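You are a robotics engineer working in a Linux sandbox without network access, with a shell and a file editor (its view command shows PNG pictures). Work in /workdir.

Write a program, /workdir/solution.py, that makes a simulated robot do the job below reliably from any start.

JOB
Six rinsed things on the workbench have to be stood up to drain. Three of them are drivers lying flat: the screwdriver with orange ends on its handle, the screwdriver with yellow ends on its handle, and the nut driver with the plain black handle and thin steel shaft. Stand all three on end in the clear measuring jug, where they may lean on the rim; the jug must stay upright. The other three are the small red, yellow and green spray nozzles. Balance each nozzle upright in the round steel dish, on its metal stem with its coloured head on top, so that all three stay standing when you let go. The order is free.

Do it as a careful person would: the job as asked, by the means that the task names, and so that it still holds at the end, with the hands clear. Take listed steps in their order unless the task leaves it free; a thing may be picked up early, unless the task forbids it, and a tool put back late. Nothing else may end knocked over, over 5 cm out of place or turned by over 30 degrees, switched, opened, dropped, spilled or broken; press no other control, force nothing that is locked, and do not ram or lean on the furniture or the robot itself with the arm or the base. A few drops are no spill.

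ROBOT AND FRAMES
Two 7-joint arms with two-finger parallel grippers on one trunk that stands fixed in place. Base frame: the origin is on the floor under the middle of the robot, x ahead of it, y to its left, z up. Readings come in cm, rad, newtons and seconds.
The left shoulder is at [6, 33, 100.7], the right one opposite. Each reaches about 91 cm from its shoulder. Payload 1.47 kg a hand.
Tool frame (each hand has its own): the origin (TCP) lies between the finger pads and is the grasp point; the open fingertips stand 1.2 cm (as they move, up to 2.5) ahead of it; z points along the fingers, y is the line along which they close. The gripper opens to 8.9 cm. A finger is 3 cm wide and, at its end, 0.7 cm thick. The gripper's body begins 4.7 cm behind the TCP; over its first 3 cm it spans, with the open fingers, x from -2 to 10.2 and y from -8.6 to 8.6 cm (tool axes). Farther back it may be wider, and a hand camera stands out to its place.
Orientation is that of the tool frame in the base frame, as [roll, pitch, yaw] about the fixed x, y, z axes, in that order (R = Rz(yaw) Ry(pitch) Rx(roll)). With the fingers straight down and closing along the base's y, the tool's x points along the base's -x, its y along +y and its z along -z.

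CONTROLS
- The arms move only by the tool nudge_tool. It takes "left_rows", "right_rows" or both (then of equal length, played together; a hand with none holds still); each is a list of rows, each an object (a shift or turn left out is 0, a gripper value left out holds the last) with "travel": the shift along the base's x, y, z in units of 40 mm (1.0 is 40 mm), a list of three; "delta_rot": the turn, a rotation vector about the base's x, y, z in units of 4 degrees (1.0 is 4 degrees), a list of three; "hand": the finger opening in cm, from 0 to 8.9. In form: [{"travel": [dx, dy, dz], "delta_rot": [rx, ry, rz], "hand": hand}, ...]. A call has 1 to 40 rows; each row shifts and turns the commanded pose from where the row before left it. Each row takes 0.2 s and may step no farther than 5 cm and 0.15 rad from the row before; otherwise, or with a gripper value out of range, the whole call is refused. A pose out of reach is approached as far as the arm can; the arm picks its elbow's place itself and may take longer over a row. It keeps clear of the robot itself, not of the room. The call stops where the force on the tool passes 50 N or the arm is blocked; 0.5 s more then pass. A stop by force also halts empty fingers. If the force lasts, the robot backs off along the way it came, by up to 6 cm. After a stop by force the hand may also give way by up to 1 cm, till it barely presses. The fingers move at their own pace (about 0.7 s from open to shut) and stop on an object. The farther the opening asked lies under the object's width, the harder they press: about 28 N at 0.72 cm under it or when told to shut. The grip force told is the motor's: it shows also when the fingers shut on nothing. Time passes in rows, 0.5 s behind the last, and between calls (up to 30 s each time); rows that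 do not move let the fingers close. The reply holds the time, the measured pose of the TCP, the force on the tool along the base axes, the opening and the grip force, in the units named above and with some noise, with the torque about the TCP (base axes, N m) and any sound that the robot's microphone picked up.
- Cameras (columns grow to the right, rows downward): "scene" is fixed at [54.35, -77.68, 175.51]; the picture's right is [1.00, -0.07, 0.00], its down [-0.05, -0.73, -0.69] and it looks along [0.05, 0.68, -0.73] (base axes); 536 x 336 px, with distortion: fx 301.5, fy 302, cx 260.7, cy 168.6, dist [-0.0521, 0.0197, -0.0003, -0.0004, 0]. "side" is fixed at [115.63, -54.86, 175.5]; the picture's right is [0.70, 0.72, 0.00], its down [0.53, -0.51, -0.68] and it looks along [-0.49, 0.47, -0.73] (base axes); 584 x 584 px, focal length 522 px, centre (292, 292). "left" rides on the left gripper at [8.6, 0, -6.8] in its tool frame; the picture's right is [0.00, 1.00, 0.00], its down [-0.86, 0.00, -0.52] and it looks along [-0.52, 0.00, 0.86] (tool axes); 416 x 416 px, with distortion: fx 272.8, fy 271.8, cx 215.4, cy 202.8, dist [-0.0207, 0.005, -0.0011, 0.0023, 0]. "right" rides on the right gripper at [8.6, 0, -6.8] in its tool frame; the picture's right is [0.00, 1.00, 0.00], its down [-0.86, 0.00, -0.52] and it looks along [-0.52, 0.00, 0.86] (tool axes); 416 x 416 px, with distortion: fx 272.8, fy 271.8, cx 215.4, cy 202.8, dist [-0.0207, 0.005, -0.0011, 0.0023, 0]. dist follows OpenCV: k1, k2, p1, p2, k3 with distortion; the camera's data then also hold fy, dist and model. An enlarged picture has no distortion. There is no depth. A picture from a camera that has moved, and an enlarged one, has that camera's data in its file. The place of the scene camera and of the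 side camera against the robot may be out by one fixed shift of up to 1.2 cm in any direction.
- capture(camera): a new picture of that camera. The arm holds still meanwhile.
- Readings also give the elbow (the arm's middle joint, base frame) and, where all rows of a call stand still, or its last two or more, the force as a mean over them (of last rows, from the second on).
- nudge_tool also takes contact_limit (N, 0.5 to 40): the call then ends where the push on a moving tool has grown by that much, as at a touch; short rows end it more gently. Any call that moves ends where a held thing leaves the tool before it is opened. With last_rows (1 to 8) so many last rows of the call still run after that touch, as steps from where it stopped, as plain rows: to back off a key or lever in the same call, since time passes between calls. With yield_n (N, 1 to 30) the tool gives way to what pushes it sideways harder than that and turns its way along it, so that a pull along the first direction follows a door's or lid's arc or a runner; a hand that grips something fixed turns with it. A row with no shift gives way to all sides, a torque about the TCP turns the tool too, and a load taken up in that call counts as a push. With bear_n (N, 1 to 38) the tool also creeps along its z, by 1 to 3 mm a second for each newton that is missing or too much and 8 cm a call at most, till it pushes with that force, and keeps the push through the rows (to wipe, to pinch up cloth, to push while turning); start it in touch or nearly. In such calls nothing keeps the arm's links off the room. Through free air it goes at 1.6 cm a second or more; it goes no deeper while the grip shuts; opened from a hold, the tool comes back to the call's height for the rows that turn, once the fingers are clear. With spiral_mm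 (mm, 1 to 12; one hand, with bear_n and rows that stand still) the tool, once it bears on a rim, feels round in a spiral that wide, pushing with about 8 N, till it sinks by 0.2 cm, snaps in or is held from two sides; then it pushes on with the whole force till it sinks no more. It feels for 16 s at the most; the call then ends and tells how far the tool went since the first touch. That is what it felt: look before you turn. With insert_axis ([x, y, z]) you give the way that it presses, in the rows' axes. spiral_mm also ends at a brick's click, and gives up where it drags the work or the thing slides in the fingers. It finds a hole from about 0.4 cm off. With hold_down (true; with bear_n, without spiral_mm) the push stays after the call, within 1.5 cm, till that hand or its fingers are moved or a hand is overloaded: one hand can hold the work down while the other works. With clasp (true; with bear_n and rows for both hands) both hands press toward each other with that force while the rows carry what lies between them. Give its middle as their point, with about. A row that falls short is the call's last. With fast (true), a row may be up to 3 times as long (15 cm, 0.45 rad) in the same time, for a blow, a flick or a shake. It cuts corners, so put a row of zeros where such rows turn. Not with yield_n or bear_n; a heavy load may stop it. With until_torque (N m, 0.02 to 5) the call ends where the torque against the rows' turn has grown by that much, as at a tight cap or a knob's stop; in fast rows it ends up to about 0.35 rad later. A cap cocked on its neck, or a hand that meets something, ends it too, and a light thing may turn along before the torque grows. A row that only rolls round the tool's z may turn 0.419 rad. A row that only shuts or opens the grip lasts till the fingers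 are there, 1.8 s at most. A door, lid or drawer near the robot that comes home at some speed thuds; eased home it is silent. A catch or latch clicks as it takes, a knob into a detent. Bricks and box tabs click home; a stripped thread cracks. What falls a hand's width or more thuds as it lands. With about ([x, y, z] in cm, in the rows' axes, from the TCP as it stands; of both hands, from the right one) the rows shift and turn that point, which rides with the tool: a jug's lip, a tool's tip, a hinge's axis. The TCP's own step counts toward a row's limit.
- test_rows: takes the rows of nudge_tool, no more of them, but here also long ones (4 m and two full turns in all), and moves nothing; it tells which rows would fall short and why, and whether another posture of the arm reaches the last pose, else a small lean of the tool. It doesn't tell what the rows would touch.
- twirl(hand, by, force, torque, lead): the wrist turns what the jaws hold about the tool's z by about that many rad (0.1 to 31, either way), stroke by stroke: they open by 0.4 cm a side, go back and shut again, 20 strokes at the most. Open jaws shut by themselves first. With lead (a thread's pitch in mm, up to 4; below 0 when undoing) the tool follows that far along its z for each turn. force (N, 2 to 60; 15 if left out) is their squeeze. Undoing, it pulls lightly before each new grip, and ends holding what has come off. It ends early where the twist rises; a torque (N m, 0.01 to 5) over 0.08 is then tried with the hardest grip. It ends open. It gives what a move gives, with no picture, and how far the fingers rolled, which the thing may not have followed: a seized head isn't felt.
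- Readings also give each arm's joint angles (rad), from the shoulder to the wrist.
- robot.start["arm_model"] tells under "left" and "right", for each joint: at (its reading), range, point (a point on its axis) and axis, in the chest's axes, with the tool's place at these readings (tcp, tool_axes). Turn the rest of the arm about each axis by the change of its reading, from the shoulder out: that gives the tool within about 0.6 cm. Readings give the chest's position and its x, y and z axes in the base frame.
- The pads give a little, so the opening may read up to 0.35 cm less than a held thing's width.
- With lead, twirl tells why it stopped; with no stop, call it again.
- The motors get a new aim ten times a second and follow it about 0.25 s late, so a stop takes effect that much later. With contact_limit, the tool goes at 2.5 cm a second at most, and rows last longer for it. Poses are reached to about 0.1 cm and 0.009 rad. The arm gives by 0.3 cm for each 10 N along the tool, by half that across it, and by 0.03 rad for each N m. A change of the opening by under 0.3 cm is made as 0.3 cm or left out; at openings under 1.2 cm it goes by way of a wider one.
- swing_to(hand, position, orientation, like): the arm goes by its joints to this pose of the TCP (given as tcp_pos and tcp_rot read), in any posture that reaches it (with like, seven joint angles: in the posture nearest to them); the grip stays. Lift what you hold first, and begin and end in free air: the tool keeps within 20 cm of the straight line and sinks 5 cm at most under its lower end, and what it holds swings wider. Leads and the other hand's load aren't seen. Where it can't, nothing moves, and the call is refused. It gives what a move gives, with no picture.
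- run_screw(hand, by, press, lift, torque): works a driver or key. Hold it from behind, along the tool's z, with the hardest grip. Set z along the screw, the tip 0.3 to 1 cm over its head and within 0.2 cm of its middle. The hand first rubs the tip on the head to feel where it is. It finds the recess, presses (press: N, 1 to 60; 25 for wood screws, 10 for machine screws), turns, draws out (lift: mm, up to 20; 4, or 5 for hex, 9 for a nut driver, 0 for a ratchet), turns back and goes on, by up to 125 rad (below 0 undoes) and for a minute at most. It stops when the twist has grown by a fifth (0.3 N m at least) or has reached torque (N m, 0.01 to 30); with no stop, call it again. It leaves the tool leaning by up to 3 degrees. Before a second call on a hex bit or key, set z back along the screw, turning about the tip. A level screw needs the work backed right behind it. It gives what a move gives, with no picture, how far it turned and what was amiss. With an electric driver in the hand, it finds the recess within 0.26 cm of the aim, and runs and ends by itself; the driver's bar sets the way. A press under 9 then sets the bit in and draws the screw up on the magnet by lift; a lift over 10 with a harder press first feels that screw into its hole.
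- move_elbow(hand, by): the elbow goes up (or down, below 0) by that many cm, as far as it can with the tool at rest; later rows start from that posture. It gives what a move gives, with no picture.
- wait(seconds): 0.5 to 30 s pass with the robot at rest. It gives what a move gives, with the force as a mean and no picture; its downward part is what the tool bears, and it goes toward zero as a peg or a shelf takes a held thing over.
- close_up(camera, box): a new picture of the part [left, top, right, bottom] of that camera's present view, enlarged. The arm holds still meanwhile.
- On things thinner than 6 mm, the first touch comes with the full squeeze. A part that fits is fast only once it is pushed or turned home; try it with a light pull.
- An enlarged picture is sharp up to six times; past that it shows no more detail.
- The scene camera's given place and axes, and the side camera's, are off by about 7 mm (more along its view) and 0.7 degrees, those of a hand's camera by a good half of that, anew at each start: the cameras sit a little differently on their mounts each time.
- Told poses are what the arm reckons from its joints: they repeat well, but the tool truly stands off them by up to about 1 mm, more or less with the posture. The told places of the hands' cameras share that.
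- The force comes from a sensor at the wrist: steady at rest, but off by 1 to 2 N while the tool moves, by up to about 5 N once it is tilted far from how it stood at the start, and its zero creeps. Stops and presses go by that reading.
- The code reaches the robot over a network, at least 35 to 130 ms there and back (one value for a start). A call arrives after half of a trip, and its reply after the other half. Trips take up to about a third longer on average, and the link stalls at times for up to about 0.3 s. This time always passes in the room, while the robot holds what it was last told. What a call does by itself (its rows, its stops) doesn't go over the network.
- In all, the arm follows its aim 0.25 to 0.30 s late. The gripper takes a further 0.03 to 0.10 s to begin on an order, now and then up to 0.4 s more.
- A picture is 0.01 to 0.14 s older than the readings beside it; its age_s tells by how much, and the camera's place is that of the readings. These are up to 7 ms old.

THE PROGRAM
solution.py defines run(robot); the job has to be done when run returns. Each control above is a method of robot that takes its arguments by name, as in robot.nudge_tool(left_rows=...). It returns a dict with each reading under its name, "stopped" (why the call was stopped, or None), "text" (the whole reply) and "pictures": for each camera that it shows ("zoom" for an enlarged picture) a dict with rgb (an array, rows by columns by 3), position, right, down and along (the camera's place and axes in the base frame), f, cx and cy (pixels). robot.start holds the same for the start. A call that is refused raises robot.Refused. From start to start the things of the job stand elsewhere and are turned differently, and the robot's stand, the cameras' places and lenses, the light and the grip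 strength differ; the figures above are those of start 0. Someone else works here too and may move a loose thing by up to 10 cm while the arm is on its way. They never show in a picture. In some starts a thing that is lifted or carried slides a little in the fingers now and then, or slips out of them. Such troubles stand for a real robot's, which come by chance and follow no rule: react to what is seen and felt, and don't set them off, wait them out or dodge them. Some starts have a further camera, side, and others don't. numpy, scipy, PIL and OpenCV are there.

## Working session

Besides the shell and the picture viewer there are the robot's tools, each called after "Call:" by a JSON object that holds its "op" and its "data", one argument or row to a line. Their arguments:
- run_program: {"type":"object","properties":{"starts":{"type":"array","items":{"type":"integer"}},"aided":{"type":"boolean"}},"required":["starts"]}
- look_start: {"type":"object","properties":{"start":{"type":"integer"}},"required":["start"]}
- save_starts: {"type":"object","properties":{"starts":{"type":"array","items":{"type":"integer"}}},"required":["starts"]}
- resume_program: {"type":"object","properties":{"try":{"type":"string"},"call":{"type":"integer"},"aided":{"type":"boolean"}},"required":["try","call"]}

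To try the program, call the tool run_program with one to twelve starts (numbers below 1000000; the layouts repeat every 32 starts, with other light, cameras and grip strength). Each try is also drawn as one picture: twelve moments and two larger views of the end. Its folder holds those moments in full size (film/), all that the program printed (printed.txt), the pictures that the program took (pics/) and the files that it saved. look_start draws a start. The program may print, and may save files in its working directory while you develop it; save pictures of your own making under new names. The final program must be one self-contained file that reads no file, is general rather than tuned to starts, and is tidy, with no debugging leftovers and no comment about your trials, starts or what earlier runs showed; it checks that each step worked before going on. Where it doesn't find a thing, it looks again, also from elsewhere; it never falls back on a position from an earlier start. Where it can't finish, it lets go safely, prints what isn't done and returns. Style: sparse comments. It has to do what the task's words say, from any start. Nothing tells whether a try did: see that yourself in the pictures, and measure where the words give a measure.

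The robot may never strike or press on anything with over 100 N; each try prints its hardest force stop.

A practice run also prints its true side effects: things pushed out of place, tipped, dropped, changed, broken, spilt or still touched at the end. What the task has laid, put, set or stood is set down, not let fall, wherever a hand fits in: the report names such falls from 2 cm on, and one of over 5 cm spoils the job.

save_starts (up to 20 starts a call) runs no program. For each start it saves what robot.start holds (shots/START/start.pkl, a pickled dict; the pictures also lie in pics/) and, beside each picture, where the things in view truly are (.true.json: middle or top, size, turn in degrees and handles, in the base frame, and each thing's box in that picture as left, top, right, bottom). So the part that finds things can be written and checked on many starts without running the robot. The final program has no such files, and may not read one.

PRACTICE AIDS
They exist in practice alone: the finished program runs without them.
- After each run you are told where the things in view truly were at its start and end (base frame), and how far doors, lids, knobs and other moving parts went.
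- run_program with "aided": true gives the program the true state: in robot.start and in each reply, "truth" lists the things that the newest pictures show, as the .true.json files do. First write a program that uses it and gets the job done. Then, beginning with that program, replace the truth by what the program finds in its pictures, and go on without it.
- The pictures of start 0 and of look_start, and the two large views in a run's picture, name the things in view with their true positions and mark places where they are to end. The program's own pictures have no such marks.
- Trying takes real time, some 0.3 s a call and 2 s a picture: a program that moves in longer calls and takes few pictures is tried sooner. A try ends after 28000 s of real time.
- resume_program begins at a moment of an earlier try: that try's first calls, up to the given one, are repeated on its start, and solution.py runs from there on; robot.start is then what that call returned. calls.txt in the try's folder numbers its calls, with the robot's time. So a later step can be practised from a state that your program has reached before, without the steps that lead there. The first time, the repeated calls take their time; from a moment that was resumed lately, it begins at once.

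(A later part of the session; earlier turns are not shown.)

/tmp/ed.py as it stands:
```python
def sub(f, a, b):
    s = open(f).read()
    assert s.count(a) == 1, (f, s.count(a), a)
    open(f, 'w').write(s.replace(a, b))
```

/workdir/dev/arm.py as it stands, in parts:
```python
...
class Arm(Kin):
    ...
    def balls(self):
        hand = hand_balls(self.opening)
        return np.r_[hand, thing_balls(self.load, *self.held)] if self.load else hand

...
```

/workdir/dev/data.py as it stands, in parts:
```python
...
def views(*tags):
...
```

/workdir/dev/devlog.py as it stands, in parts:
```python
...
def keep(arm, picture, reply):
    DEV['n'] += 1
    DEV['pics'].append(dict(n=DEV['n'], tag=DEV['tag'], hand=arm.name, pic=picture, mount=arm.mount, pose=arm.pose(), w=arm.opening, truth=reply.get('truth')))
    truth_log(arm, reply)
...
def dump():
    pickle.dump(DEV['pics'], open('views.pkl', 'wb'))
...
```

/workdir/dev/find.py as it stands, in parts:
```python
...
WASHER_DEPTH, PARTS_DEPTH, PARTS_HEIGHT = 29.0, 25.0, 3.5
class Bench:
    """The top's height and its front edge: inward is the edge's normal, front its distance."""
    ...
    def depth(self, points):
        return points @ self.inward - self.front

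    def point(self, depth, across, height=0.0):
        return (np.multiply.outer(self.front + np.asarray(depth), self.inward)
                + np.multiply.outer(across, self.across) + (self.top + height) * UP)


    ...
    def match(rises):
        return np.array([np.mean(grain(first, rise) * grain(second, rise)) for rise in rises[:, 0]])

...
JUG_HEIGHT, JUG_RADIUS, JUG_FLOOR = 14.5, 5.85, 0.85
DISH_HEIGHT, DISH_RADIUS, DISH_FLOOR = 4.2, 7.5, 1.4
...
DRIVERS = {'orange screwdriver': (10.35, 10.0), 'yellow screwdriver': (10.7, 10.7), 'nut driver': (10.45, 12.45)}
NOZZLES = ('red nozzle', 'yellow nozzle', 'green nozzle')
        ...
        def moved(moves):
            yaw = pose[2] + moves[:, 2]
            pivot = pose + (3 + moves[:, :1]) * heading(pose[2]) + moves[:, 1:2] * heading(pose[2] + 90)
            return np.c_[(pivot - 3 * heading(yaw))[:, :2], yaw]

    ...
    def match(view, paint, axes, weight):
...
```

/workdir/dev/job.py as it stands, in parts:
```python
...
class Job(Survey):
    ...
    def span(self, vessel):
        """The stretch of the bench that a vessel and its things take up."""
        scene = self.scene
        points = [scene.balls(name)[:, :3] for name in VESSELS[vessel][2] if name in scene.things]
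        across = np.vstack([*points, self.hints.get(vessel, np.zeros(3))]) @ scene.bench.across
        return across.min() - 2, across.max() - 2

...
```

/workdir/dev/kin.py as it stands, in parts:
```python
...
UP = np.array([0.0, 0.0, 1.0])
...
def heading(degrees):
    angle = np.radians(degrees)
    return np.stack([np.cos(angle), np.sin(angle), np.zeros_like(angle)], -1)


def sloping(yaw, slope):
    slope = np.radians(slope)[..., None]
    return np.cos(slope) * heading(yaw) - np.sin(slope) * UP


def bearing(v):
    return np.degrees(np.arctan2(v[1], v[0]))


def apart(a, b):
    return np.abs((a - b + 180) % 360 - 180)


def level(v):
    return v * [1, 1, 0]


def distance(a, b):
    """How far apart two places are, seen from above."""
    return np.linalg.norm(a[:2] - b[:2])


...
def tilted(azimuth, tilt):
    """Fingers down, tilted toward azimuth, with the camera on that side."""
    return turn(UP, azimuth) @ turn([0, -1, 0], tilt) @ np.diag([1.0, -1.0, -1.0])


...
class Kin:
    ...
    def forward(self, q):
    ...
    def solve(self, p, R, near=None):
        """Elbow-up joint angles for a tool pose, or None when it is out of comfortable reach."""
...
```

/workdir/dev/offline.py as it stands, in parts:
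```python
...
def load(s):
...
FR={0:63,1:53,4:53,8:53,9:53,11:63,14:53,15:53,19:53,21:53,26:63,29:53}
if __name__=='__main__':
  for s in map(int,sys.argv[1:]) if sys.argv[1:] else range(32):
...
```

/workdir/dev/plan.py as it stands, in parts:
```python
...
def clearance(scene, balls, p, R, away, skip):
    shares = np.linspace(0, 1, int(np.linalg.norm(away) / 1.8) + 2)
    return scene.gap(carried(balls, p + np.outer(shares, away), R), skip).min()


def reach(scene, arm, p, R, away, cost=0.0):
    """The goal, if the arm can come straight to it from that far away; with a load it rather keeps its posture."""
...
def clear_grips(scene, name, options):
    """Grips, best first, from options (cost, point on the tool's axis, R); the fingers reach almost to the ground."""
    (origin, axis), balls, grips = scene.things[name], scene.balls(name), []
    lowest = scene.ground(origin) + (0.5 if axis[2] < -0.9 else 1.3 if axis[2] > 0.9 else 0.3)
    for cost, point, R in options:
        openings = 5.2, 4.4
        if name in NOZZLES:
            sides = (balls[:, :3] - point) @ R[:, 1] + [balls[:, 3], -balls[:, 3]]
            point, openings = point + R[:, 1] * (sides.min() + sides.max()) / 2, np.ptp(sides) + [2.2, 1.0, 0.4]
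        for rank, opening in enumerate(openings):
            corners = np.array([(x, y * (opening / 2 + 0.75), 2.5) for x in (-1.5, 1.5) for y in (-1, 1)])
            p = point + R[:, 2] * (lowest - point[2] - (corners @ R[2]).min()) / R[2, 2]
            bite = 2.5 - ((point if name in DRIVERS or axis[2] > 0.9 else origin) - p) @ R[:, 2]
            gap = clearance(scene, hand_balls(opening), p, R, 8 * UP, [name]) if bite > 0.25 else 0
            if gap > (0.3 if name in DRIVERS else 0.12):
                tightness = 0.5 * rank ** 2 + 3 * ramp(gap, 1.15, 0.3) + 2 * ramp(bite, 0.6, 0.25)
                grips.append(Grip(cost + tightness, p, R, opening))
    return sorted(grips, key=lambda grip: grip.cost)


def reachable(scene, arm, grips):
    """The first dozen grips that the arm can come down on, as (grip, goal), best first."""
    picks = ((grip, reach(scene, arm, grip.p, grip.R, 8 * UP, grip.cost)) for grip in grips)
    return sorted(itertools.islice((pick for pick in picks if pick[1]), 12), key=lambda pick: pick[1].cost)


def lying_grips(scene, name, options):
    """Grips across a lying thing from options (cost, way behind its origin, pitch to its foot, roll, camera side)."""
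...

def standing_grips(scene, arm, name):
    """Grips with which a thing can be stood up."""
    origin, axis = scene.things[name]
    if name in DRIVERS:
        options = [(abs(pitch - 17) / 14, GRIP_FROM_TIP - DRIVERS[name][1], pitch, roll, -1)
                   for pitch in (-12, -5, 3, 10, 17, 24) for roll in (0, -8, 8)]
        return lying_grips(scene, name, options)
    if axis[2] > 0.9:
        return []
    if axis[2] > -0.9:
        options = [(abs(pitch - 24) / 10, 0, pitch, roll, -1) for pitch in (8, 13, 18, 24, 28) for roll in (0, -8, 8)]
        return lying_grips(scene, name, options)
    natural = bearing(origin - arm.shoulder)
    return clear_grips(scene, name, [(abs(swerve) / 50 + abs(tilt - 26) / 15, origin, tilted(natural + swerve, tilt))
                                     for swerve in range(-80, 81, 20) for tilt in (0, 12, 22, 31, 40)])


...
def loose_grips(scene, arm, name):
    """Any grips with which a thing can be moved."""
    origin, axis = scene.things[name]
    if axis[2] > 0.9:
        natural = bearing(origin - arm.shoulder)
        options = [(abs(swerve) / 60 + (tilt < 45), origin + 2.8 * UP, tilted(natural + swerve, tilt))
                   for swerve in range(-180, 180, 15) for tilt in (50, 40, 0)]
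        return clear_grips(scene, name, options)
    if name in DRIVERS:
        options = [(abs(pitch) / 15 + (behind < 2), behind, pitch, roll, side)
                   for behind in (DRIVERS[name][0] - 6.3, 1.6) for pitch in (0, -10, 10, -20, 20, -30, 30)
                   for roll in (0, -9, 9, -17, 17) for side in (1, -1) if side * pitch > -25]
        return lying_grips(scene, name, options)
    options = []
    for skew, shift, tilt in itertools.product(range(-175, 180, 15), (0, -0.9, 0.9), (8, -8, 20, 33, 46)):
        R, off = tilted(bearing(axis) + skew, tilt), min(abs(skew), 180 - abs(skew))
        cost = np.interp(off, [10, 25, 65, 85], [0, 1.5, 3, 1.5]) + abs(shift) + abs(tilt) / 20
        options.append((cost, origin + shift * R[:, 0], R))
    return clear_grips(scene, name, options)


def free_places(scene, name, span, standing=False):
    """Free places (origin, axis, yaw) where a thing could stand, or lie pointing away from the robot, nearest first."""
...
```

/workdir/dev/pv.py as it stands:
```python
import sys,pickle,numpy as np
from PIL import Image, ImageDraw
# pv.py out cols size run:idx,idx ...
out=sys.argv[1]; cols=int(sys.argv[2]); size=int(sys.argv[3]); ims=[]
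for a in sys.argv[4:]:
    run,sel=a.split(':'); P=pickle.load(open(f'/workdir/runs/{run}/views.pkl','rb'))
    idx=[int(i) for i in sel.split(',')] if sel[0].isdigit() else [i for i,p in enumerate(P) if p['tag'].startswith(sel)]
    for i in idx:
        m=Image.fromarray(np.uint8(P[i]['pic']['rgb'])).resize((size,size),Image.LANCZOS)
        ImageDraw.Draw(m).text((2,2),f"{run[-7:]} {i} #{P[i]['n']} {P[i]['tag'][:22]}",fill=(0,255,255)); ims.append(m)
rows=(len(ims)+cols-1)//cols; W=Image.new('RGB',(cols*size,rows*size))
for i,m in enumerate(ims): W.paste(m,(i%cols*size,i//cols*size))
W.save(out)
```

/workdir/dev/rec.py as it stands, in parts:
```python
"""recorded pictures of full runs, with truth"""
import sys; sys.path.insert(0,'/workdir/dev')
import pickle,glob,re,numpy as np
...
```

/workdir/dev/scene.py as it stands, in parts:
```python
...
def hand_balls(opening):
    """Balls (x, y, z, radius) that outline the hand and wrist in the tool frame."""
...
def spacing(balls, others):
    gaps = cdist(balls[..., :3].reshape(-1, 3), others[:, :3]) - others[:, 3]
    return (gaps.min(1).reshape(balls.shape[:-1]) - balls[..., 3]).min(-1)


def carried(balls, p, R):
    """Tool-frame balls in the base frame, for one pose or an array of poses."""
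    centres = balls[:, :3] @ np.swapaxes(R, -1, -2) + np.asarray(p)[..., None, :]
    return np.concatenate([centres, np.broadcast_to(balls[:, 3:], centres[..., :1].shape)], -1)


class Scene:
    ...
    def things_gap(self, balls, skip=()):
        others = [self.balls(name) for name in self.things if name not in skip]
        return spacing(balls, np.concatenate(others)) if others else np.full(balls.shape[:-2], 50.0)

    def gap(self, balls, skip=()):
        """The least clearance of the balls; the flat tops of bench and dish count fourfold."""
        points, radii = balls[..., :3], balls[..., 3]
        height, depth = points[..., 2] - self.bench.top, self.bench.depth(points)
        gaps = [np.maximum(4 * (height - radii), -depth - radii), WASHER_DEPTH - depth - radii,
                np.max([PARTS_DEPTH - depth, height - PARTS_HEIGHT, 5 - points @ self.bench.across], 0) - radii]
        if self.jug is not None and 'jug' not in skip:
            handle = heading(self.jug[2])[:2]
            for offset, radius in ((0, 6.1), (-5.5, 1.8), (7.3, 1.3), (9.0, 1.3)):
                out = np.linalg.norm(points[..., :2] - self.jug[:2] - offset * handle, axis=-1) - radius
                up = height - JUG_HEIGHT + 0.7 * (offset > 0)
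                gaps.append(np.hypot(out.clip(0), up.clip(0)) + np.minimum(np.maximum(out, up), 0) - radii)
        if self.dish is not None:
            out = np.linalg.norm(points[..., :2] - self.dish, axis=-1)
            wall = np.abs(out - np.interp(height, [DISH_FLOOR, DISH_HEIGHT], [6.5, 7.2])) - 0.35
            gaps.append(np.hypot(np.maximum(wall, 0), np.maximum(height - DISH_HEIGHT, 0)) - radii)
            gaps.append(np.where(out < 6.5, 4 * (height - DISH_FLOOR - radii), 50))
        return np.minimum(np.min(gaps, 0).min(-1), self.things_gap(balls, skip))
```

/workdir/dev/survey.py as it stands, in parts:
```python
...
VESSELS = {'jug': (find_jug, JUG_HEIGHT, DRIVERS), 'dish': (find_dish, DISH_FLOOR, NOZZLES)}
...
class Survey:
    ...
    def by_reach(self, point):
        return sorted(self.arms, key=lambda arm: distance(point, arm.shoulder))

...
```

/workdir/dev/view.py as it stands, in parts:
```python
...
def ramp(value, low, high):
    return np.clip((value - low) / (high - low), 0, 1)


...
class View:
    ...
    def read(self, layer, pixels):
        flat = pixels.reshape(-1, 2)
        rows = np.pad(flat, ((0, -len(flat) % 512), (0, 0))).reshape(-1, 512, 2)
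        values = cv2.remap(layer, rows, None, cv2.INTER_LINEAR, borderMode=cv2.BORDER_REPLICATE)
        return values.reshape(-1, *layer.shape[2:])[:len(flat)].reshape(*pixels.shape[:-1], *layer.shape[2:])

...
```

View /tmp/a.png

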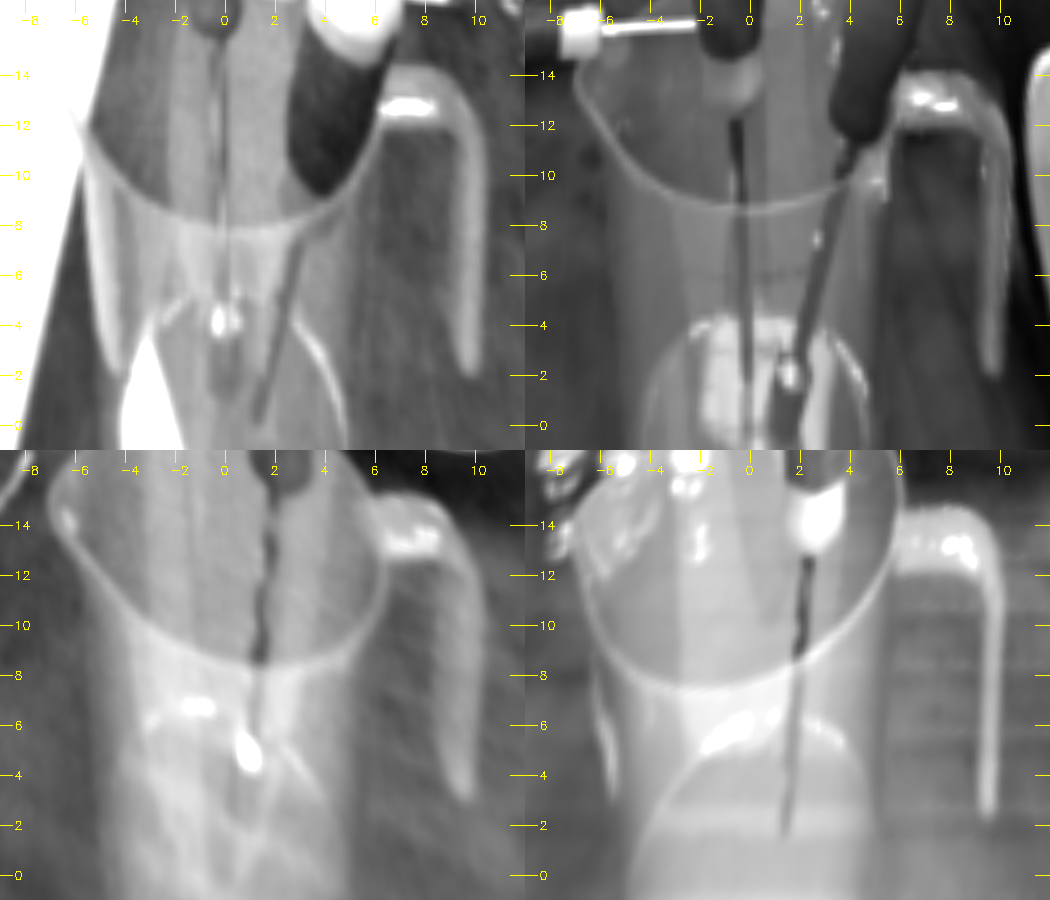

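```bash
cd /workdir; grep -n -E 'TROUBLE|== (take|turn|carry)|TRUE|turn plan|bench|low path|HIGH' runs/025_start162/log.txt | cut -c1-170 | head -60; python - <<'E'
import pickle
P=pickle.load(open('runs/025_start162/views.pkl','rb'))
print([(i,p['n']) for i,p in enumerate(P) if p['tag'].startswith('locate nut')])
E
```

```text
3:   6.1 #1    TRUE cross screwdriver [ 70.  -29.   87.5] -45.0 0
4:   6.1 #1    TRUE measuring jug [ 62.  -41.1  93.2] 52.0 0
5:   6.1 #1    TRUE flat screwdriver [ 74.3 -24.7  87.5] -45.0 0
6:   6.1 #1    TRUE nut driver [83.2 -8.  87.5] 52.0 0
7:   6.1 #1    TRUE spray nozzle [ 24.2 -76.1  87.5] 58.0 0
8:   6.1 #1    TRUE steel parts dish [ 47.7 -58.5  88.1] -21.0 0
9:   6.1 #1    TRUE spray nozzle [ 15.1 -78.1  87.5] 158.0 0
10:   6.1 #1    TRUE spray nozzle [ 28.9 -55.1  87.5] -109.0 0
51:  71.6 #31 bench 85.92 57.54 -45.15
78: 133.1 #42 == take nut driver [ 78.83 -13.35  89.11] [ 0.25  0.32 -0.91] q [0.15 0.84 0.08 0.92 0.24 1.07 2.34]
86: 142.7 #48    TRUE nut driver [83.1 -8.  87.5] 52.0 0
91: 144.8 #51 == carry nut driver 0.47 [ 0.7  -0.43 -0.57] [-0.01 -0.07 -0.05  1.79 -0.71  0.64  0.82]
92: 144.8 #51 low path 34 top 122.54 depth 16.37
94: 150.5 #52    TRUE nut driver [ 85.7 -21.6  86.9] 78.0 168
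95: 150.5 #52 TROUBLE nut driver it slipped out of the fingers
97: 153.4 #53    TRUE nut driver [ 85.9 -21.7  86.9] 79.0 157
119: 175.0 #64 == turn nut driver
120: 175.0 #64 == turn yellow screwdriver
121: 175.0 #64 turn plan turning_move [ 72.34 -20.29  88.72] [ 0.  0. -1.]
122: 175.0 #64 == take yellow screwdriver [ 70.86 -21.36  88.72] [ 0.  0. -1.] q [ 0.18  0.72 -0.    1.01  0.    1.41  0.97]
132: 193.2 #72 low path 9 top 92.42 depth 6.81
145: 208.8 #78    TRUE flat screwdriver [ 74.5 -24.6  87.5] -65.0 0
153: 217.4 #84 == turn nut driver
154: 217.4 #84 TROUBLE nut driver there is no way to take it
168: 233.8 #90 == turn nut driver
169: 233.8 #90 TROUBLE nut driver there is no way to take it
190: 265.7 #99 == take orange screwdriver [ 64.15 -23.06  89.05] [ 0.21 -0.21 -0.96] q [ 0.29  0.29 -0.04  1.72 -0.29  1.   -1.96]
202: 277.0 #108 == carry orange screwdriver 0.48 [ 0.76 -0.46 -0.46] [ 0.   -0.11 -0.08  1.89 -0.97  0.51  1.04]
203: 277.0 #108 low path 45 top 122.3 depth 8.99
238: 320.8 #125    TRUE cross screwdriver [ 63.7 -42.7  96.4] 159.0 72
263: 351.4 #139 == take yellow screwdriver [ 71.15 -17.52  89.05] [ 0.12 -0.27 -0.96] q [ 0.37  0.72 -0.06  1.04 -0.26  1.36 -1.62]
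271: 360.8 #145    TRUE flat screwdriver [ 74.4 -24.6  87.5] -65.0 0
273: 361.9 #146 low path 49 top 128.7 depth 10.02
278: 374.0 #148 == carry yellow screwdriver 0.94 [ 0.64 -0.76 -0.11] [ 0.41 -0.26  0.02  1.99 -1.5   1.29  1.64]
295: 397.4 #155    TRUE cross screwdriver [ 63.8 -42.7  96.4] 160.0 72
296: 397.4 #155    TRUE flat screwdriver [ 59.7 -39.2  96.7] -71.0 101
322: 416.0 #169 == take red nozzle [ 23.91 -75.58  89.3 ] [ 0.15 -0.35 -0.93] q [-1.17 -0.27 -0.    2.44 -0.    0.58  0.  ]
333: 431.9 #177    TRUE spray nozzle [ 24.2 -76.1  87.6] 58.0 0
335: 431.9 #177 == carry red nozzle 0.54 [-0.01 -0.37 -0.93] [-0.43 -0.01 -0.03  2.12 -0.44  0.91  1.39]
336: 431.9 #177 low path 18 top 96.17 depth 12.67
353: 449.8 #185    TRUE spray nozzle [ 47.4 -61.2  88.9] 34.0 0
390: 471.6 #203 == take yellow nozzle [ 14.91 -77.54  89.3 ] [ 0.07 -0.37 -0.93] q [-1.37 -0.3  -0.    2.47 -0.    0.59  0.  ]
401: 485.9 #210    TRUE spray nozzle [ 15.  -78.1  87.6] 158.0 2
403: 486.9 #211 == carry yellow nozzle 0.71 [ 0.33  0.18 -0.93] [-0.67 -0.01  0.03  2.12  0.44  0.91 -1.39]
404: 486.9 #211 low path 39 top 96.17 depth 12.92
421: 504.6 #219    TRUE spray nozzle [ 49.9 -57.   88.9] -107.0 0
463: 526.4 #237 == take green nozzle [ 28.51 -55.14  89.3 ] [ 0.3   0.22 -0.93] q [-1.83 -0.68  0.64  2.5   0.75  1.44 -2.15]
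476: 545.3 #245    TRUE spray nozzle [ 28.9 -55.   87.6] -109.0 4
477: 546.3 #246    TRUE spray nozzle [ 28.8 -55.   87.6] -109.0 4
479: 546.3 #246 == carry green nozzle 0.83 [ 0.32 -0.2  -0.93] [-0.55 -0.28 -0.    2.47 -0.    0.57  0.  ]
480: 546.3 #246 low path 20 top 96.17 depth 10.28
497: 561.7 #254    TRUE spray nozzle [ 45.3 -57.1  88.9] -173.0 0
519: 587.5 #264 == turn nut driver
520: 587.5 #264 TROUBLE nut driver there is no way to take it
534: 601.9 #270 == turn nut driver
535: 601.9 #270 TROUBLE nut driver there is no way to take it
549: 614.0 #276 == turn nut driver
550: 614.0 #276 TROUBLE nut driver there is no way to take it
564: 625.3 #282 == turn nut driver
565: 625.3 #282 TROUBLE nut driver there is no way to take it
[(12, 38), (16, 61), (17, 64), (19, 84), (21, 90), (51, 264), (53, 270), (55, 276), (57, 282), (59, 288), (61, 294)]
```

```bash
cd /workdir; python dev/pv.py /tmp/a.png 2 600 025_start162:17,51; sed -n 105,120p runs/025_start162/log.txt | cut -c1-260
```

```text
 163.2 #56   r nudge [ 56.86 -38.   121.09] w 8.88 g 0.0 F [ 0.  -0.7 -0.5] T [10.  0.  4.]  
 164.3 #58 saw {'ora': ([69.7, -28.9, 313.5], 0.71), 'yel': ([73.7, -24.7, 314.5], 0.68), 'jug': ([60.9, -42.0, 53.0], 1.76), 'dis': ([47.5, -58.3], 1.17)}
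 164.3 #58 stands orange screwdriver [ 59.71 -45.89  96.29] 0.18683542 False
 164.3 #58 stands yellow screwdriver [ 59.58 -46.08  96.9 ] 0.19690768 False
 164.3 #58 stands nut driver [ 59.91 -38.18  97.84] 0.32 False
 164.3 #58 == locate nut driver
 164.3 #58 route 0 1 1.1
 169.1 #59   r nudge [ 74.15 -11.29 114.56] w 8.88 g 0.0 F [-0.5 -0.1 -0.5] T [ 6. -8.  1.]  
 169.1 #59    off 0.44 [ 0.31  0.58 -0.    0.89 -0.    1.21  0.  ]
 170.1 #61 saw {'yel': ([74.0, -24.6, 315.7], 0.77), 'nut': ([85.7, -22.6, 78.9], 1.2)}
 170.1 #61 route 0 1 0.7
 173.9 #62   r nudge [ 77.   -23.8  114.58] w 8.88 g 0.0 F [-0.2 -0.6 -0.5] T [11. -3.  6.]  
 173.9 #62    off 0.45 [ 0.13  0.59 -0.    0.88 -0.    1.22  0.  ]
 175.0 #64 saw {'ora': ([69.8, -28.9, 315.8], 0.88), 'yel': ([73.9, -24.5, 314.5], 0.95), 'nut': ([85.7, -22.5, 78.7], 1.1), 'jug': ([84.1, -23.4, 180.0], 0.24)}
 175.0 #64 == turn nut driver
 175.0 #64 == turn yellow screwdriver
```

View /tmp/a.png

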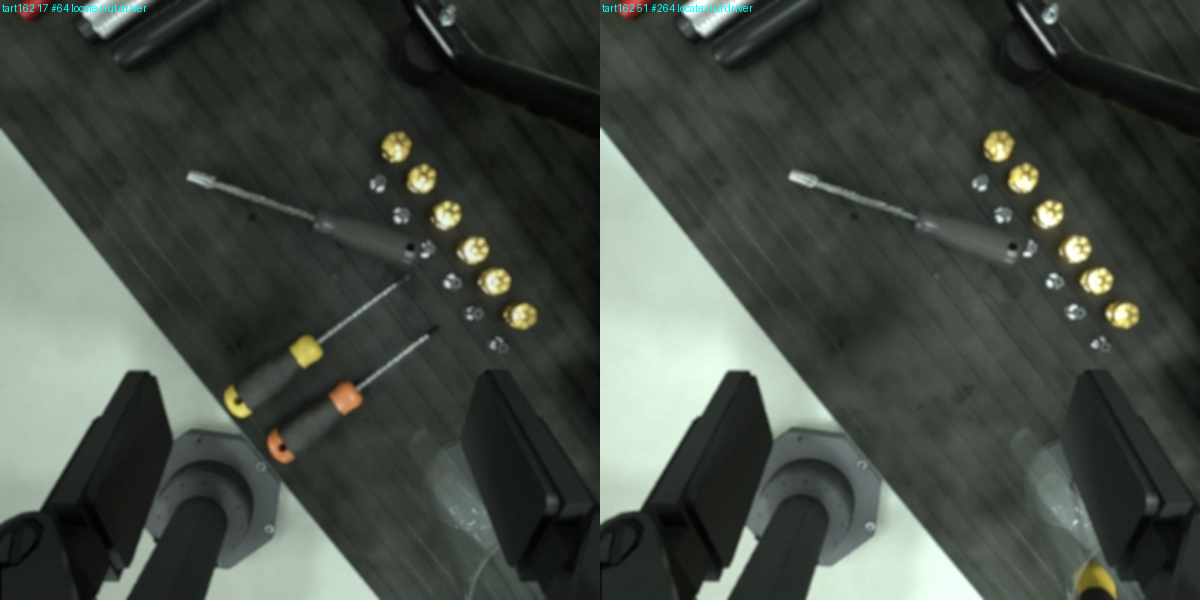

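```bash
cd /workdir/dev; cat > /tmp/t162.py <<'E'
import sys; sys.path.insert(0,'/workdir/dev')
from offline import *
J=load(2); sc=J.scene; sc.bench=Bench(85.92,-45.15,57.54)
J.spans=[J.span(v) for v in VESSELS]; print(J.spans)
n='nut driver'; sc.things[n]=(np.r_[85.7,-22.5,87.5],heading(78.7))
for k in list(DRIVERS)[:2]: sc.things.pop(k)
o,ax=sc.things[n]
print('depth',sc.bench.depth(sc.balls(n)[:,:3]))
for a in J.arms:
    print(a.name,'dist',distance(o-4*ax,a.shoulder))
    g=loose_grips(sc,a,n); print('loose',len(g),len(reachable(sc,a,g)),'standing',len(standing_grips(sc,a,n)),len(reachable(sc,a,standing_grips(sc,a,n))))
    ws=sorted((round(np.linalg.norm(x.p-24.7*x.R[:,2]-a.shoulder),1),round(x.cost,1),tuple(x.R[:,2].round(2))) for x in g); print(ws[:5])
print(len(free_places(sc,n,J.spans[0])))
a=J.arms[1]
for tilt in (0,10,20,30,40):
  for x in range(84,104,2):
    p=np.r_[x,-33,89]; R=tilted(0,tilt); q=a.solve(p,R)
    if q is None: print('tilt',tilt,'max x',x-2, np.linalg.norm(p-24.7*R[:,2]-a.shoulder)); break
print(a.low,a.high)
E
python /tmp/t162.py
```

```text
[(np.float64(11.53061534854989), np.float64(62.307148934616066)), (np.float64(-46.37504279517267), np.float64(-9.440129720651743))]
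depth [19.41 20.16 20.9  21.65 22.4  23.15 23.89 18.57 18.08 17.58 17.09 16.59 16.1  15.6  15.11 14.61 14.12 13.62 13.13 12.63 12.14]
left dist 98.79064842703582
loose 63 0 standing 0 0
[(np.float64(91.4), np.float64(5.4), (np.float64(0.08), np.float64(-0.36), np.float64(-0.93))), (np.float64(91.4), np.float64(5.4), (np.float64(0.08), np.float64(-0.36), np.float64(-0.93))), (np.float64(91.4), np.float64(5.5), (np.float64(0.08), np.float64(-0.36), np.float64(-0.93))), (np.float64(91.4), np.float64(5.5), (np.float64(0.08), np.float64(-0.36), np.float64(-0.93))), (np.float64(91.5), np.float64(4.6), (np.float64(0.29), np.float64(-0.06), np.float64(-0.96)))]
right dist 79.17238251331342
loose 63 0 standing 0 0
[(np.float64(72.7), np.float64(6.3), (np.float64(0.29), np.float64(-0.06), np.float64(-0.96))), (np.float64(72.7), np.float64(6.3), (np.float64(0.29), np.float64(-0.06), np.float64(-0.96))), (np.float64(72.7), np.float64(6.7), (np.float64(0.29), np.float64(-0.06), np.float64(-0.96))), (np.float64(72.7), np.float64(6.7), (np.float64(0.29), np.float64(-0.06), np.float64(-0.96))), (np.float64(73.5), np.float64(4.6), (np.float64(0.29), np.float64(-0.06), np.float64(-0.96)))]
236
tilt 0 max x 82 79.05625339592056
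tilt 10 max x 82 74.76448532638626
tilt 20 max x 84 72.45245135607294
tilt 30 max x 88 72.28325549545852
tilt 40 max x 92 72.46525233916195
[-3.05 -2.02 -3.05 -0.05 -3.05 -1.66 -3.05] [3.05 2.06 3.05 3.16 3.05 3.11 3.05]
```

```bash
cd /workdir/dev; cat > /tmp/t.py <<'E'
import sys; sys.path.insert(0,'/workdir/dev')
from offline import *
J=load(2); a=J.arms[1]
for e in (0.9,0.65,0.55,0.45,0.35,0.2,0.0):
    p,R,pts,_=a.forward(np.array([0,0.5,0,e,0,1.0,0])); print(e,np.linalg.norm(p-24.7*R[:,2]-a.shoulder), np.linalg.norm(p-a.shoulder))
print(a.forward(np.zeros(7))[2])
E
python /tmp/t.py; cd /workdir; grep -h -B0 -A4 -E 'TROUBLE .*driver it slipped' runs/0[12]*/log.txt | grep -E 'TRUE.*driver' | cut -c1-100 | head -50; grep -l -E 'TROUBLE .*driver it slipped' runs/0[12]*/log.txt | wc -l; ls runs/0[12]*/log.txt | wc -l
```

```text
0.9 70.42640710956874 77.0609278361687
0.65 71.78844448532638 80.61434304443263
0.55 72.02999144454236 81.72397797498475
0.45 72.09698533833127 82.64967508313435
0.35 71.98924341809631 83.38844413818622
0.2 71.50077418435987 84.14110319495393
0.0 70.24464588020632 84.47349344320308
[[  6.02 -32.99 100.72]
 [  6.02 -32.99 100.72]
 [  6.02 -32.99 130.02]
 [ 11.27 -32.99 130.02]
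 [  3.53 -32.99 164.27]
 [  3.53 -32.99 164.27]
 [ -4.06 -32.99 173.96]]
 251.6 #104    TRUE flat screwdriver [69.7 30.6 87.5] 5.0 0
 668.0 #328    TRUE nut driver [67.4 46.4 87.5] 151.0 22
 376.6 #154    TRUE flat screwdriver [68.3 31.3 86.8] 33.0 157
 551.0 #231    TRUE cross screwdriver [75.4 22.2 87.5] 32.0 0
 196.7 #75    TRUE cross screwdriver [63.8 12.4 87.2] 17.0 101
 399.4 #159    TRUE flat screwdriver [62.8 42.8 87.2] 48.0 101
 322.0 #135    TRUE flat screwdriver [69.8 32.4 87.6] 2.0 43
 146.8 #53    TRUE flat screwdriver [63.7 28.6 87.5] 3.0 65
 153.4 #53    TRUE nut driver [ 85.9 -21.7  86.9] 79.0 157
9
95
```

```bash
cd /workdir; cat > /tmp/moves.py <<'E'
import glob,re,numpy as np
np.set_printoptions(precision=1,suppress=True)
n=0
for f in sorted(glob.glob('runs/0[1-9][0-9]_start*/log.txt')):
    L=open(f).read().split('\n'); known={}; inward=None; stage=''; n+=1; out=None
    for l in L:
        m=re.match(r'\s*[\d.]+ #\d+ bench (\S+) (\S+) (\S+)',l)
        if m: front=float(m[2]); a=np.radians(float(m[3])); inward=np.array([np.cos(a),np.sin(a)]); across=np.array([-np.sin(a),np.cos(a)])
        if '==' in l: stage=l.split('==')[1].split()[0]
        if 'expect' in l: stage='held'
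        m=re.match(r'\s*([\d.]+) #(\d+)\s+TRUE (.*?) \[(.*)\] (\S+) (\S+)',l)
        if not m: continue
        name,c,yaw,tilt=m[3],np.array(list(map(float,m[4].split()))),float(m[5]),float(m[6])
        prev=known.setdefault(name,[])
        if inward is not None and prev and stage in('take','locate') and out is None and c[2]<(94 if 'jug' in name else 88.3):
            ds=[np.linalg.norm(c[:2]-p[0][:2]) for p in prev]
            if min(ds)>3 and min(ds)<12 and not any('slipped' in x for x in L[:L.index(l)][-40:]):
                p=prev[int(np.argmin(ds))]
                out=(f[5:-8],name[:12],'depth %.1f>%.1f'%(p[0][:2]@inward-front,c[:2]@inward-front),'across %+.1f'%((c-p[0])[:2]@across),'d %.1f'%min(ds),'yaw %+.0f'%((yaw-p[1]+180)%360-180),'tilt',tilt)
        prev.append((c,yaw))
    if out: print(*out)
print(n)
E
python /tmp/moves.py | sort -k2,2 | cut -c1-110
```

```text
95
015_start88 cross screwd depth 12.5>11.3 across -6.7 d 6.8 yaw -3 tilt 42.0
019_start111 cross screwd depth 12.1>10.4 across -6.1 d 6.3 yaw +4 tilt 173.0
019_start117 cross screwd depth 12.2>13.3 across -8.3 d 8.4 yaw -9 tilt 65.0
023_start144 cross screwd depth 12.1>10.6 across -5.4 d 5.6 yaw +1 tilt 22.0
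024_start136 cross screwd depth 8.3>12.9 across -5.8 d 7.4 yaw -4 tilt 22.0
024_start153 cross screwd depth 12.1>11.8 across +7.3 d 7.3 yaw +4 tilt 164.0
025_start160 cross screwd depth 12.2>13.8 across -9.7 d 9.8 yaw -10 tilt 101.0
015_start70 flat screwdr depth 7.8>15.7 across -1.2 d 7.9 yaw -1 tilt 0.0
015_start74 flat screwdr depth 11.1>9.5 across +7.2 d 7.4 yaw +2 tilt 0.0
018_start104 flat screwdr depth 9.9>14.2 across +4.9 d 6.5 yaw -13 tilt 0.0
019_start107 flat screwdr depth 12.1>12.3 across +6.5 d 6.5 yaw -14 tilt 173.0
022_start125 flat screwdr depth 12.2>11.9 across -10.0 d 10.0 yaw +1 tilt 12.0
023_start140 flat screwdr depth 10.7>9.5 across -5.1 d 5.2 yaw +1 tilt 22.0
019_start108 nut driver depth 11.1>10.1 across -5.8 d 5.9 yaw -17 tilt 65.0
019_start109 nut driver depth 9.2>11.1 across -4.7 d 5.1 yaw -13 tilt 0.0
019_start115 nut driver depth 12.1>12.5 across +5.6 d 5.6 yaw +14 tilt 22.0
022_start128 nut driver depth 3.2>7.3 across -5.1 d 6.5 yaw +4 tilt 1.0
023_start143 nut driver depth 9.9>18.0 across +0.5 d 8.1 yaw -5 tilt 138.0
024_start152 nut driver depth 10.5>13.2 across +5.0 d 5.7 yaw -6 tilt 0.0
025_start161 nut driver depth 20.0>15.0 across +2.4 d 5.5 yaw -9 tilt 1.0
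015_start66 spray nozzle depth 1.6>5.4 across -4.4 d 5.8 yaw -32 tilt 73.0
015_start86 spray nozzle depth 8.2>3.5 across +1.2 d 4.9 yaw +97 tilt 73.0
017_start41 spray nozzle depth 6.3>5.5 across -8.4 d 8.4 yaw +11 tilt 71.0
018_start105 spray nozzle depth 2.1>5.8 across -3.8 d 5.3 yaw -24 tilt 73.0
018_start35 spray nozzle depth 7.3>10.7 across -8.0 d 8.7 yaw +35 tilt 73.0
019_start112 spray nozzle depth 5.2>5.5 across -7.4 d 7.4 yaw +21 tilt 74.0
023_start141 spray nozzle depth 18.0>16.9 across -3.9 d 4.1 yaw -95 tilt 73.0
024_start147 spray nozzle depth 3.2>3.2 across -6.4 d 6.4 yaw -28 tilt 73.0
025_start159 spray nozzle depth 12.9>12.5 across -4.5 d 4.5 yaw -158 tilt 73.0
```

```bash
cd /workdir/dev; cat > /tmp/mc.py <<'E'
import sys; sys.path.insert(0,'/workdir/dev')
from offline import *
import collections
def valid(sc,n):
    b=sc.balls(n); d=sc.bench.depth(b[:,:3])
    if (d[2] if n in DRIVERS else d[0])<2 or d.min()<-1.5 or (d+b[:,3]).max()>25.5: return False
    top=sc.bench.top
    jug=np.array([[*sc.jug[:2],top+1.6,4.7],[*(sc.jug[:2]+9.5*heading(sc.jug[2])[:2]),top+3.9,1.0],[*sc.dish,top+1.6,6.9]])
    return spacing(b,jug)>0.05 and sc.things_gap(b,[n])>0.05
def samples(kind,s,N):
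    rng=np.random.default_rng(s*10+len(kind)); J=load(s); sc=J.scene; J.spans=[J.span(v) for v in VESSELS]; k=0; base=dict(sc.things)
    while k<N:
        sc.things=dict(base)
        n=list(NOZZLES if kind.startswith('noz') else DRIVERS)[rng.integers(3)]; o,ax=sc.things[n]
        if kind=='move':
            sc.things[n]=(o+rng.uniform(5,10)*heading(rng.uniform(0,360)),heading(bearing(ax)+rng.uniform(-17,17)))
        elif kind=='slip':
            t=rng.uniform(0,1); ac=(1-t)*(o@sc.bench.across)+t*(np.r_[sc.jug[:2],0]@sc.bench.across)+rng.normal(0,4)
            yaw=bearing(ax)+rng.normal(0,70)
            sc.things[n]=(sc.bench.point(rng.normal(12,5),ac,1.55)+3*heading(yaw),heading(yaw))
        elif kind=='nozmove':
            p=o+rng.uniform(4,10)*heading(rng.uniform(0,360)); p[2]=87.15
            sc.things[n]=(p,sloping(np.array(rng.uniform(0,360)),np.array(17.)))
        elif kind=='nozslip':
            t=rng.uniform(0,1); ac=(1-t)*(o@sc.bench.across)+t*(np.r_[sc.dish,0]@sc.bench.across)+rng.normal(0,4)
            sc.things[n]=(sc.bench.point(rng.normal(12,5),ac,1.15),sloping(np.array(rng.uniform(0,360)),np.array(17.)))
        if valid(sc,n): k+=1; yield J,n
if __name__=='__main__':
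  for kind in sys.argv[1:]:
    C=collections.Counter(); bad=[]
    for s in range(32):
        for J,n in samples(kind,s,10):
            sc=J.scene; keep=dict(sc.things); sc.things={n:keep[n]}
            def any_grip():
                return any(reach(sc,a,g.p,g.R,8*UP) for a in J.by_reach(sc.things[n][0])[:2] for f in (standing_grips,loose_grips) for g in f(sc,a,n))
            ok=any_grip(); why='ok'
            if not ok:
                jug,dish=sc.jug,sc.dish; sc.jug=sc.dish=None
                why='vessel' if any_grip() else 'far'
                sc.jug,sc.dish=jug,dish; bad.append((s,n,keep,why))
            elif n in DRIVERS:
                b=sc.balls(n); hk=np.array([[*(sc.jug[:2]+o*heading(sc.jug[2])[:2]),87.55,r] for o,r in ((0,6.1),(-5.5,1.8),(7.3,1.3),(9,1.3))])
                if spacing(b,hk)<0.5: why='under'; bad.append((s,n,keep,why))
            C[why]+=1
    print(kind,C,flush=True); pickle.dump(bad,open(f'/tmp/bad_{kind}.pkl','wb'))
E
(time python /tmp/mc.py move nozmove) > /tmp/mc1.txt 2>&1 & (time python /tmp/mc.py slip nozslip) > /tmp/mc2.txt 2>&1; wait; cat /tmp/mc1.txt /tmp/mc2.txt
```

```text
move Counter({'ok': 285, 'under': 20, 'vessel': 13, 'far': 2})
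nozmove Counter({'ok': 319, 'vessel': 1})

real	2m6.224s
user	1m57.840s
sys	0m0.383s
slip Counter({'ok': 181, 'vessel': 83, 'under': 55, 'far': 1})
nozslip Counter({'ok': 317, 'vessel': 3})

real	2m35.803s
user	2m27.438s
sys	0m0.317s
```

```bash
cd /workdir/dev; cp -r /workdir/dev /tmp/dev_025; cat > /tmp/e1.py <<'E'
import sys; sys.path.insert(0,'/tmp')
from ed import sub
s=open('scene.py').read()
i=s.index("    def gap(self, balls, skip=()):")
s=s[:i]+'''    def vessels_gap(self, balls, skip=()):
        """The least clearance from the dish, and from the jug and all that lies under its rim, spout and handle."""
        points, radii = balls[..., :3], balls[..., 3]
        height, gaps = points[..., 2] - self.bench.top, [np.full(radii.shape, 50.0)]
        if self.jug is not None and 'jug' not in skip:
            handle = heading(self.jug[2])[:2]
            for offset, radius in ((0, 6.1), (-5.5, 1.8), (7.3, 1.3), (9.0, 1.3)):
                out = np.linalg.norm(points[..., :2] - self.jug[:2] - offset * handle, axis=-1) - radius
                up = height - JUG_HEIGHT + 0.7 * (offset > 0)
                gaps.append(np.hypot(out.clip(0), up.clip(0)) + np.minimum(np.maximum(out, up), 0) - radii)
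        if self.dish is not None:
            out = np.linalg.norm(points[..., :2] - self.dish, axis=-1)
            wall = np.abs(out - np.interp(height, [DISH_FLOOR, DISH_HEIGHT], [6.5, 7.2])) - 0.35
            gaps.append(np.hypot(np.maximum(wall, 0), np.maximum(height - DISH_HEIGHT, 0)) - radii)
            gaps.append(np.where(out < 6.5, 4 * (height - DISH_FLOOR - radii), 50))
        return np.min(gaps, 0).min(-1)

    def gap(self, balls, skip=()):
        """The least clearance of the balls; the flat tops of bench and dish count fourfold."""
        points, radii = balls[..., :3], balls[..., 3]
        height, depth = points[..., 2] - self.bench.top, self.bench.depth(points)
        gaps = [np.maximum(4 * (height - radii), -depth - radii), WASHER_DEPTH - depth - radii,
                np.max([PARTS_DEPTH - depth, height - PARTS_HEIGHT, 5 - points @ self.bench.across], 0) - radii]
        return np.min([np.min(gaps, 0).min(-1), self.vessels_gap(balls, skip), self.things_gap(balls, skip)], 0)

    def sliding_gaps(self, balls, name):
        """The clearance of each ball of a lying driver, which meets only the jug's base and the end of its handle."""
        balls, top = balls[..., None, :] + [0, 0, 0.3, 0], self.bench.top
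        gaps = self.gap(balls, [name, 'jug'])
        if self.jug is None:
            return gaps
        hook = self.jug[:2] + 9.5 * heading(self.jug[2])[:2]
        return np.minimum(gaps, spacing(balls, np.array([[*self.jug[:2], top + 1.8, 4.9], [*hook, top + 4.0, 1.2]])))

    def pins(self, name):
        """Whether a driver would catch under the jug or the dish if it were lifted."""
        return self.vessels_gap(self.balls(name) + [0, 0, 2.5, 0]) < 0.4
'''
open('scene.py','w').write(s)
sub('plan.py',"        openings = 5.2, 4.4\n","        openings = (5.2, 4.4) if (point - origin) @ axis < 0 else (3.2, 2.0)\n")
sub('plan.py',"""                   for pitch in (-12, -5, 3, 10, 17, 24) for roll in (0, -8, 8)]
        return lying_grips(scene, name, options)
""","""                   for pitch in (-12, -5, 3, 10, 17, 24) for roll in (0, -8, 8)]
        return [] if scene.pins(name) else lying_grips(scene, name, options)
""")
sub('plan.py',""" for side in (1, -1) if side * pitch > -25]
        return lying_grips(scene, name, options)
""",""" for side in (1, -1) if side * pitch > -25]
        return [] if scene.pins(name) else lying_grips(scene, name, options)
""")
sub('plan.py','"""Any grips with which a thing can be moved."""','"""Any grips with which a thing can be lifted."""')
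open('plan.py','a').write('''

def sliding_move(scene, arm, name, span):
    """A (grip, where to take it, where to leave it) that draws a hemmed-in driver along the bench, or None."""
    if name not in DRIVERS:
        return None
    options = [(abs(pitch) / 15 + abs(behind - 4.3) / 5, behind, pitch, roll, side)
               for behind in (7.5, 4.3, 1.6, -3.5, -5.5, -7.5) for pitch in (0, -15, 15, -30, 30, -42, 42)
               for roll in (0, -10, 10) for side in (1, -1) if side * pitch > -25]
    picks, balls = reachable(scene, arm, lying_grips(scene, name, options)), scene.balls(name)
    middle, steps, shares = balls[2, :3], np.arange(-12, 12.1, 1.5), np.linspace(0, 1, 14)
    moves = np.array([(0, 0, 0), *itertools.product(steps, steps, range(-60, 61, 15))])
    spins = Rotation.from_euler('z', moves[:, 2], degrees=True).as_matrix()
    ends = carried(balls - [*middle, 0], middle + level(moves), spins)
    raised, depths = ends + [0, 0, 2.5, 0], scene.bench.depth(ends[..., :3])
    lefts = (ends[..., :3] @ scene.bench.across).max(1)
    costs = (np.linalg.norm(moves / [8, 8, 60], axis=1) + 4 * ramp(scene.vessels_gap(raised[:, :7]), 7, 0)
             + 4 * ramp(scene.vessels_gap(raised), 1.8, 0.4) + 2 * ramp(scene.things_gap(ends[:, :7], [name]), 3, 0)
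             + 4 * ramp(np.linalg.norm(level(ends[:, 2, :3] - arm.shoulder), axis=1), 70, 82)
             + 10 * ramp(depths[:, :7].min(1), 2, -1) + 10 * (lefts > max(span[1], lefts[0])))
    least = np.minimum(scene.sliding_gaps(balls, name) - 0.1, 0.3)
    useful = (costs < costs[0] - 0.5) & (scene.sliding_gaps(ends, name) > least).all(1)
    for index, (grip, pick) in itertools.product(np.flatnonzero(useful)[costs[useful].argsort()], picks):
        path = np.linspace(grip.p, middle + level(moves[index]) + spins[index] @ (grip.p - middle), len(shares))
        turns = Rotation.from_euler('z', shares * moves[index, 2], degrees=True).as_matrix()
        if (scene.sliding_gaps(carried(balls - [*grip.p, 0], path, turns), name) > least).all():
            hand, R = hand_balls(grip.opening), turns[-1] @ grip.R
            if scene.gap(carried(hand, path, turns @ grip.R), [name]).min() > 0.3:
                goal = reach(scene, arm, path[-1], R, 8 * UP)
                if goal and clearance(scene, hand, goal.p, R, goal.away, [name]) > 0.3:
                    return grip, pick, goal
    return None
''')
E
python /tmp/e1.py; cat > /tmp/mc2.py <<'E'
import sys; sys.path.insert(0,'/workdir/dev'); sys.path.insert(0,'/tmp')
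from offline import *
import collections
C=collections.Counter(); still=[]
for kind in sys.argv[1:]:
  for i,(s,n,things,why) in enumerate(pickle.load(open(f'/tmp/bad_{kind}.pkl','rb'))):
    if kind=='slip' and i%2: continue
    J=load(s); sc=J.scene; J.spans=[J.span(v) for v in VESSELS]; sc.things={n:things[n]}; t0=time.time(); hist=[]
    for k in range(4):
        th=sc.things[n]
        if any(reach(sc,a,g.p,g.R,8*UP) for a in J.by_reach(th[0]) for f in (standing_grips,loose_grips) for g in f(sc,a,n)): res='ok%d'%k; break
        mv=None
        for a in J.by_reach(th[0]):
            mv=mv or sliding_move(sc,a,n,J.spans[0])
        if not mv: res='stuck'; break
        g,pk,goal=mv; spin=goal.R@g.R.T
        sc.things[n]=goal.p+spin@(th[0]-g.p),spin@th[1]
        hist.append('b%.0f o%.1f d%.1f y%.0f'%((th[0]-g.p)@th[1],g.opening,distance(goal.p,g.p),apart(bearing(th[1]),bearing(sc.things[n][1]))))
    else: res='loop'
    C[kind,why,res]+=1
    if not res.startswith('ok'): still.append((s,n,things,why))
    print(kind,s,n[:3],why,res,hist,'%.0fs'%(time.time()-t0),flush=True)
print(C); pickle.dump(still,open(f'/tmp/still_{sys.argv[1]}.pkl','wb'))
E
python /tmp/mc2.py move > /tmp/mc1.txt 2>&1 & python /tmp/mc2.py slip > /tmp/mc2.txt 2>&1; wait; cat /tmp/mc1.txt | cut -c1-250; tail -1 /tmp/mc2.txt; grep -v ' ok' /tmp/mc2.txt | head -30
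```

```text
move 0 ora under ok1 ['b8 o5.2 d5.3 y15'] 1s
move 0 ora under ok1 ['b8 o5.2 d4.9 y15'] 1s
move 0 ora under ok1 ['b8 o5.2 d2.6 y30'] 1s
move 1 ora vessel ok1 ['b-6 o3.2 d9.1 y0'] 1s
move 1 ora under ok1 ['b9 o5.2 d13.6 y30'] 1s
move 2 ora under ok1 ['b7 o5.2 d3.0 y45'] 1s
move 2 nut far ok1 ['b8 o5.2 d12.9 y0'] 1s
move 2 nut far ok1 ['b8 o5.2 d14.8 y0'] 1s
move 2 ora under ok1 ['b7 o5.2 d5.1 y45'] 1s
move 2 ora under ok1 ['b8 o5.2 d3.4 y60'] 1s
move 2 ora under ok1 ['b4 o5.2 d7.8 y30'] 1s
move 2 ora under ok1 ['b7 o5.2 d4.6 y45'] 1s
move 9 ora under ok1 ['b7 o5.2 d9.6 y15'] 1s
move 9 ora under ok1 ['b7 o5.2 d8.2 y15'] 1s
move 9 ora under ok1 ['b8 o5.2 d7.2 y15'] 1s
move 11 ora under ok1 ['b8 o5.2 d5.8 y15'] 1s
move 14 ora under ok1 ['b8 o4.4 d7.5 y0'] 1s
move 15 ora under ok1 ['b8 o5.2 d7.6 y0'] 1s
move 15 ora under ok1 ['b8 o4.4 d7.5 y0'] 1s
move 17 ora vessel ok1 ['b-5 o2.0 d6.0 y0'] 1s
move 19 ora vessel ok1 ['b-4 o3.2 d4.4 y15'] 1s
move 19 ora under ok1 ['b8 o5.2 d9.1 y15'] 1s
move 19 ora vessel ok1 ['b-6 o3.2 d3.7 y15'] 1s
move 24 ora under ok1 ['b7 o5.2 d3.4 y0'] 1s
move 25 ora under ok1 ['b9 o4.4 d7.5 y0'] 1s
move 25 ora vessel stuck [] 1s
move 26 ora vessel ok1 ['b-7 o2.0 d9.0 y0'] 1s
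move 26 ora vessel ok1 ['b-3 o3.2 d2.6 y30'] 1s
move 26 ora vessel ok1 ['b-5 o2.0 d5.6 y15'] 1s
move 26 ora vessel ok1 ['b-3 o2.0 d7.3 y15'] 1s
move 28 ora vessel ok1 ['b-5 o3.2 d6.0 y0'] 1s
move 28 ora vessel stuck [] 1s
move 28 ora vessel stuck [] 1s
move 29 ora vessel stuck ['b-6 o3.2 d4.1 y15'] 2s
move 31 ora under ok1 ['b8 o5.2 d2.8 y30'] 1s
Counter({('move', 'under', 'ok1'): 20, ('move', 'vessel', 'ok1'): 9, ('move', 'vessel', 'stuck'): 4, ('move', 'far', 'ok1'): 2})
Counter({('slip', 'under', 'ok1'): 25, ('slip', 'vessel', 'ok1'): 24, ('slip', 'vessel', 'stuck'): 16, ('slip', 'under', 'stuck'): 2, ('slip', 'under', 'ok0'): 1, ('slip', 'under', 'ok2'): 1, ('slip', 'far', 'stuck'): 1})
slip 0 ora vessel stuck [] 1s
slip 1 yel vessel stuck [] 1s
slip 5 ora vessel stuck [] 1s
slip 9 ora vessel stuck [] 1s
slip 17 yel vessel stuck [] 1s
slip 19 ora under stuck [] 1s
slip 19 yel vessel stuck [] 1s
slip 20 nut vessel stuck [] 1s
slip 22 ora vessel stuck [] 1s
slip 23 nut vessel stuck [] 1s
slip 24 yel under stuck [] 6s
slip 25 ora vessel stuck [] 1s
slip 25 nut vessel stuck ['b-8 o2.0 d3.0 y0'] 3s
slip 26 yel vessel stuck [] 1s
slip 26 ora vessel stuck [] 1s
slip 27 nut vessel stuck [] 1s
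slip 27 nut vessel stuck [] 1s
slip 28 ora vessel stuck [] 1s
slip 30 ora far stuck [] 1s
Counter({('slip', 'under', 'ok1'): 25, ('slip', 'vessel', 'ok1'): 24, ('slip', 'vessel', 'stuck'): 16, ('slip', 'under', 'stuck'): 2, ('slip', 'under', 'ok0'): 1, ('slip', 'under', 'ok2'): 1, ('slip', 'far', 'stuck'): 1})
```

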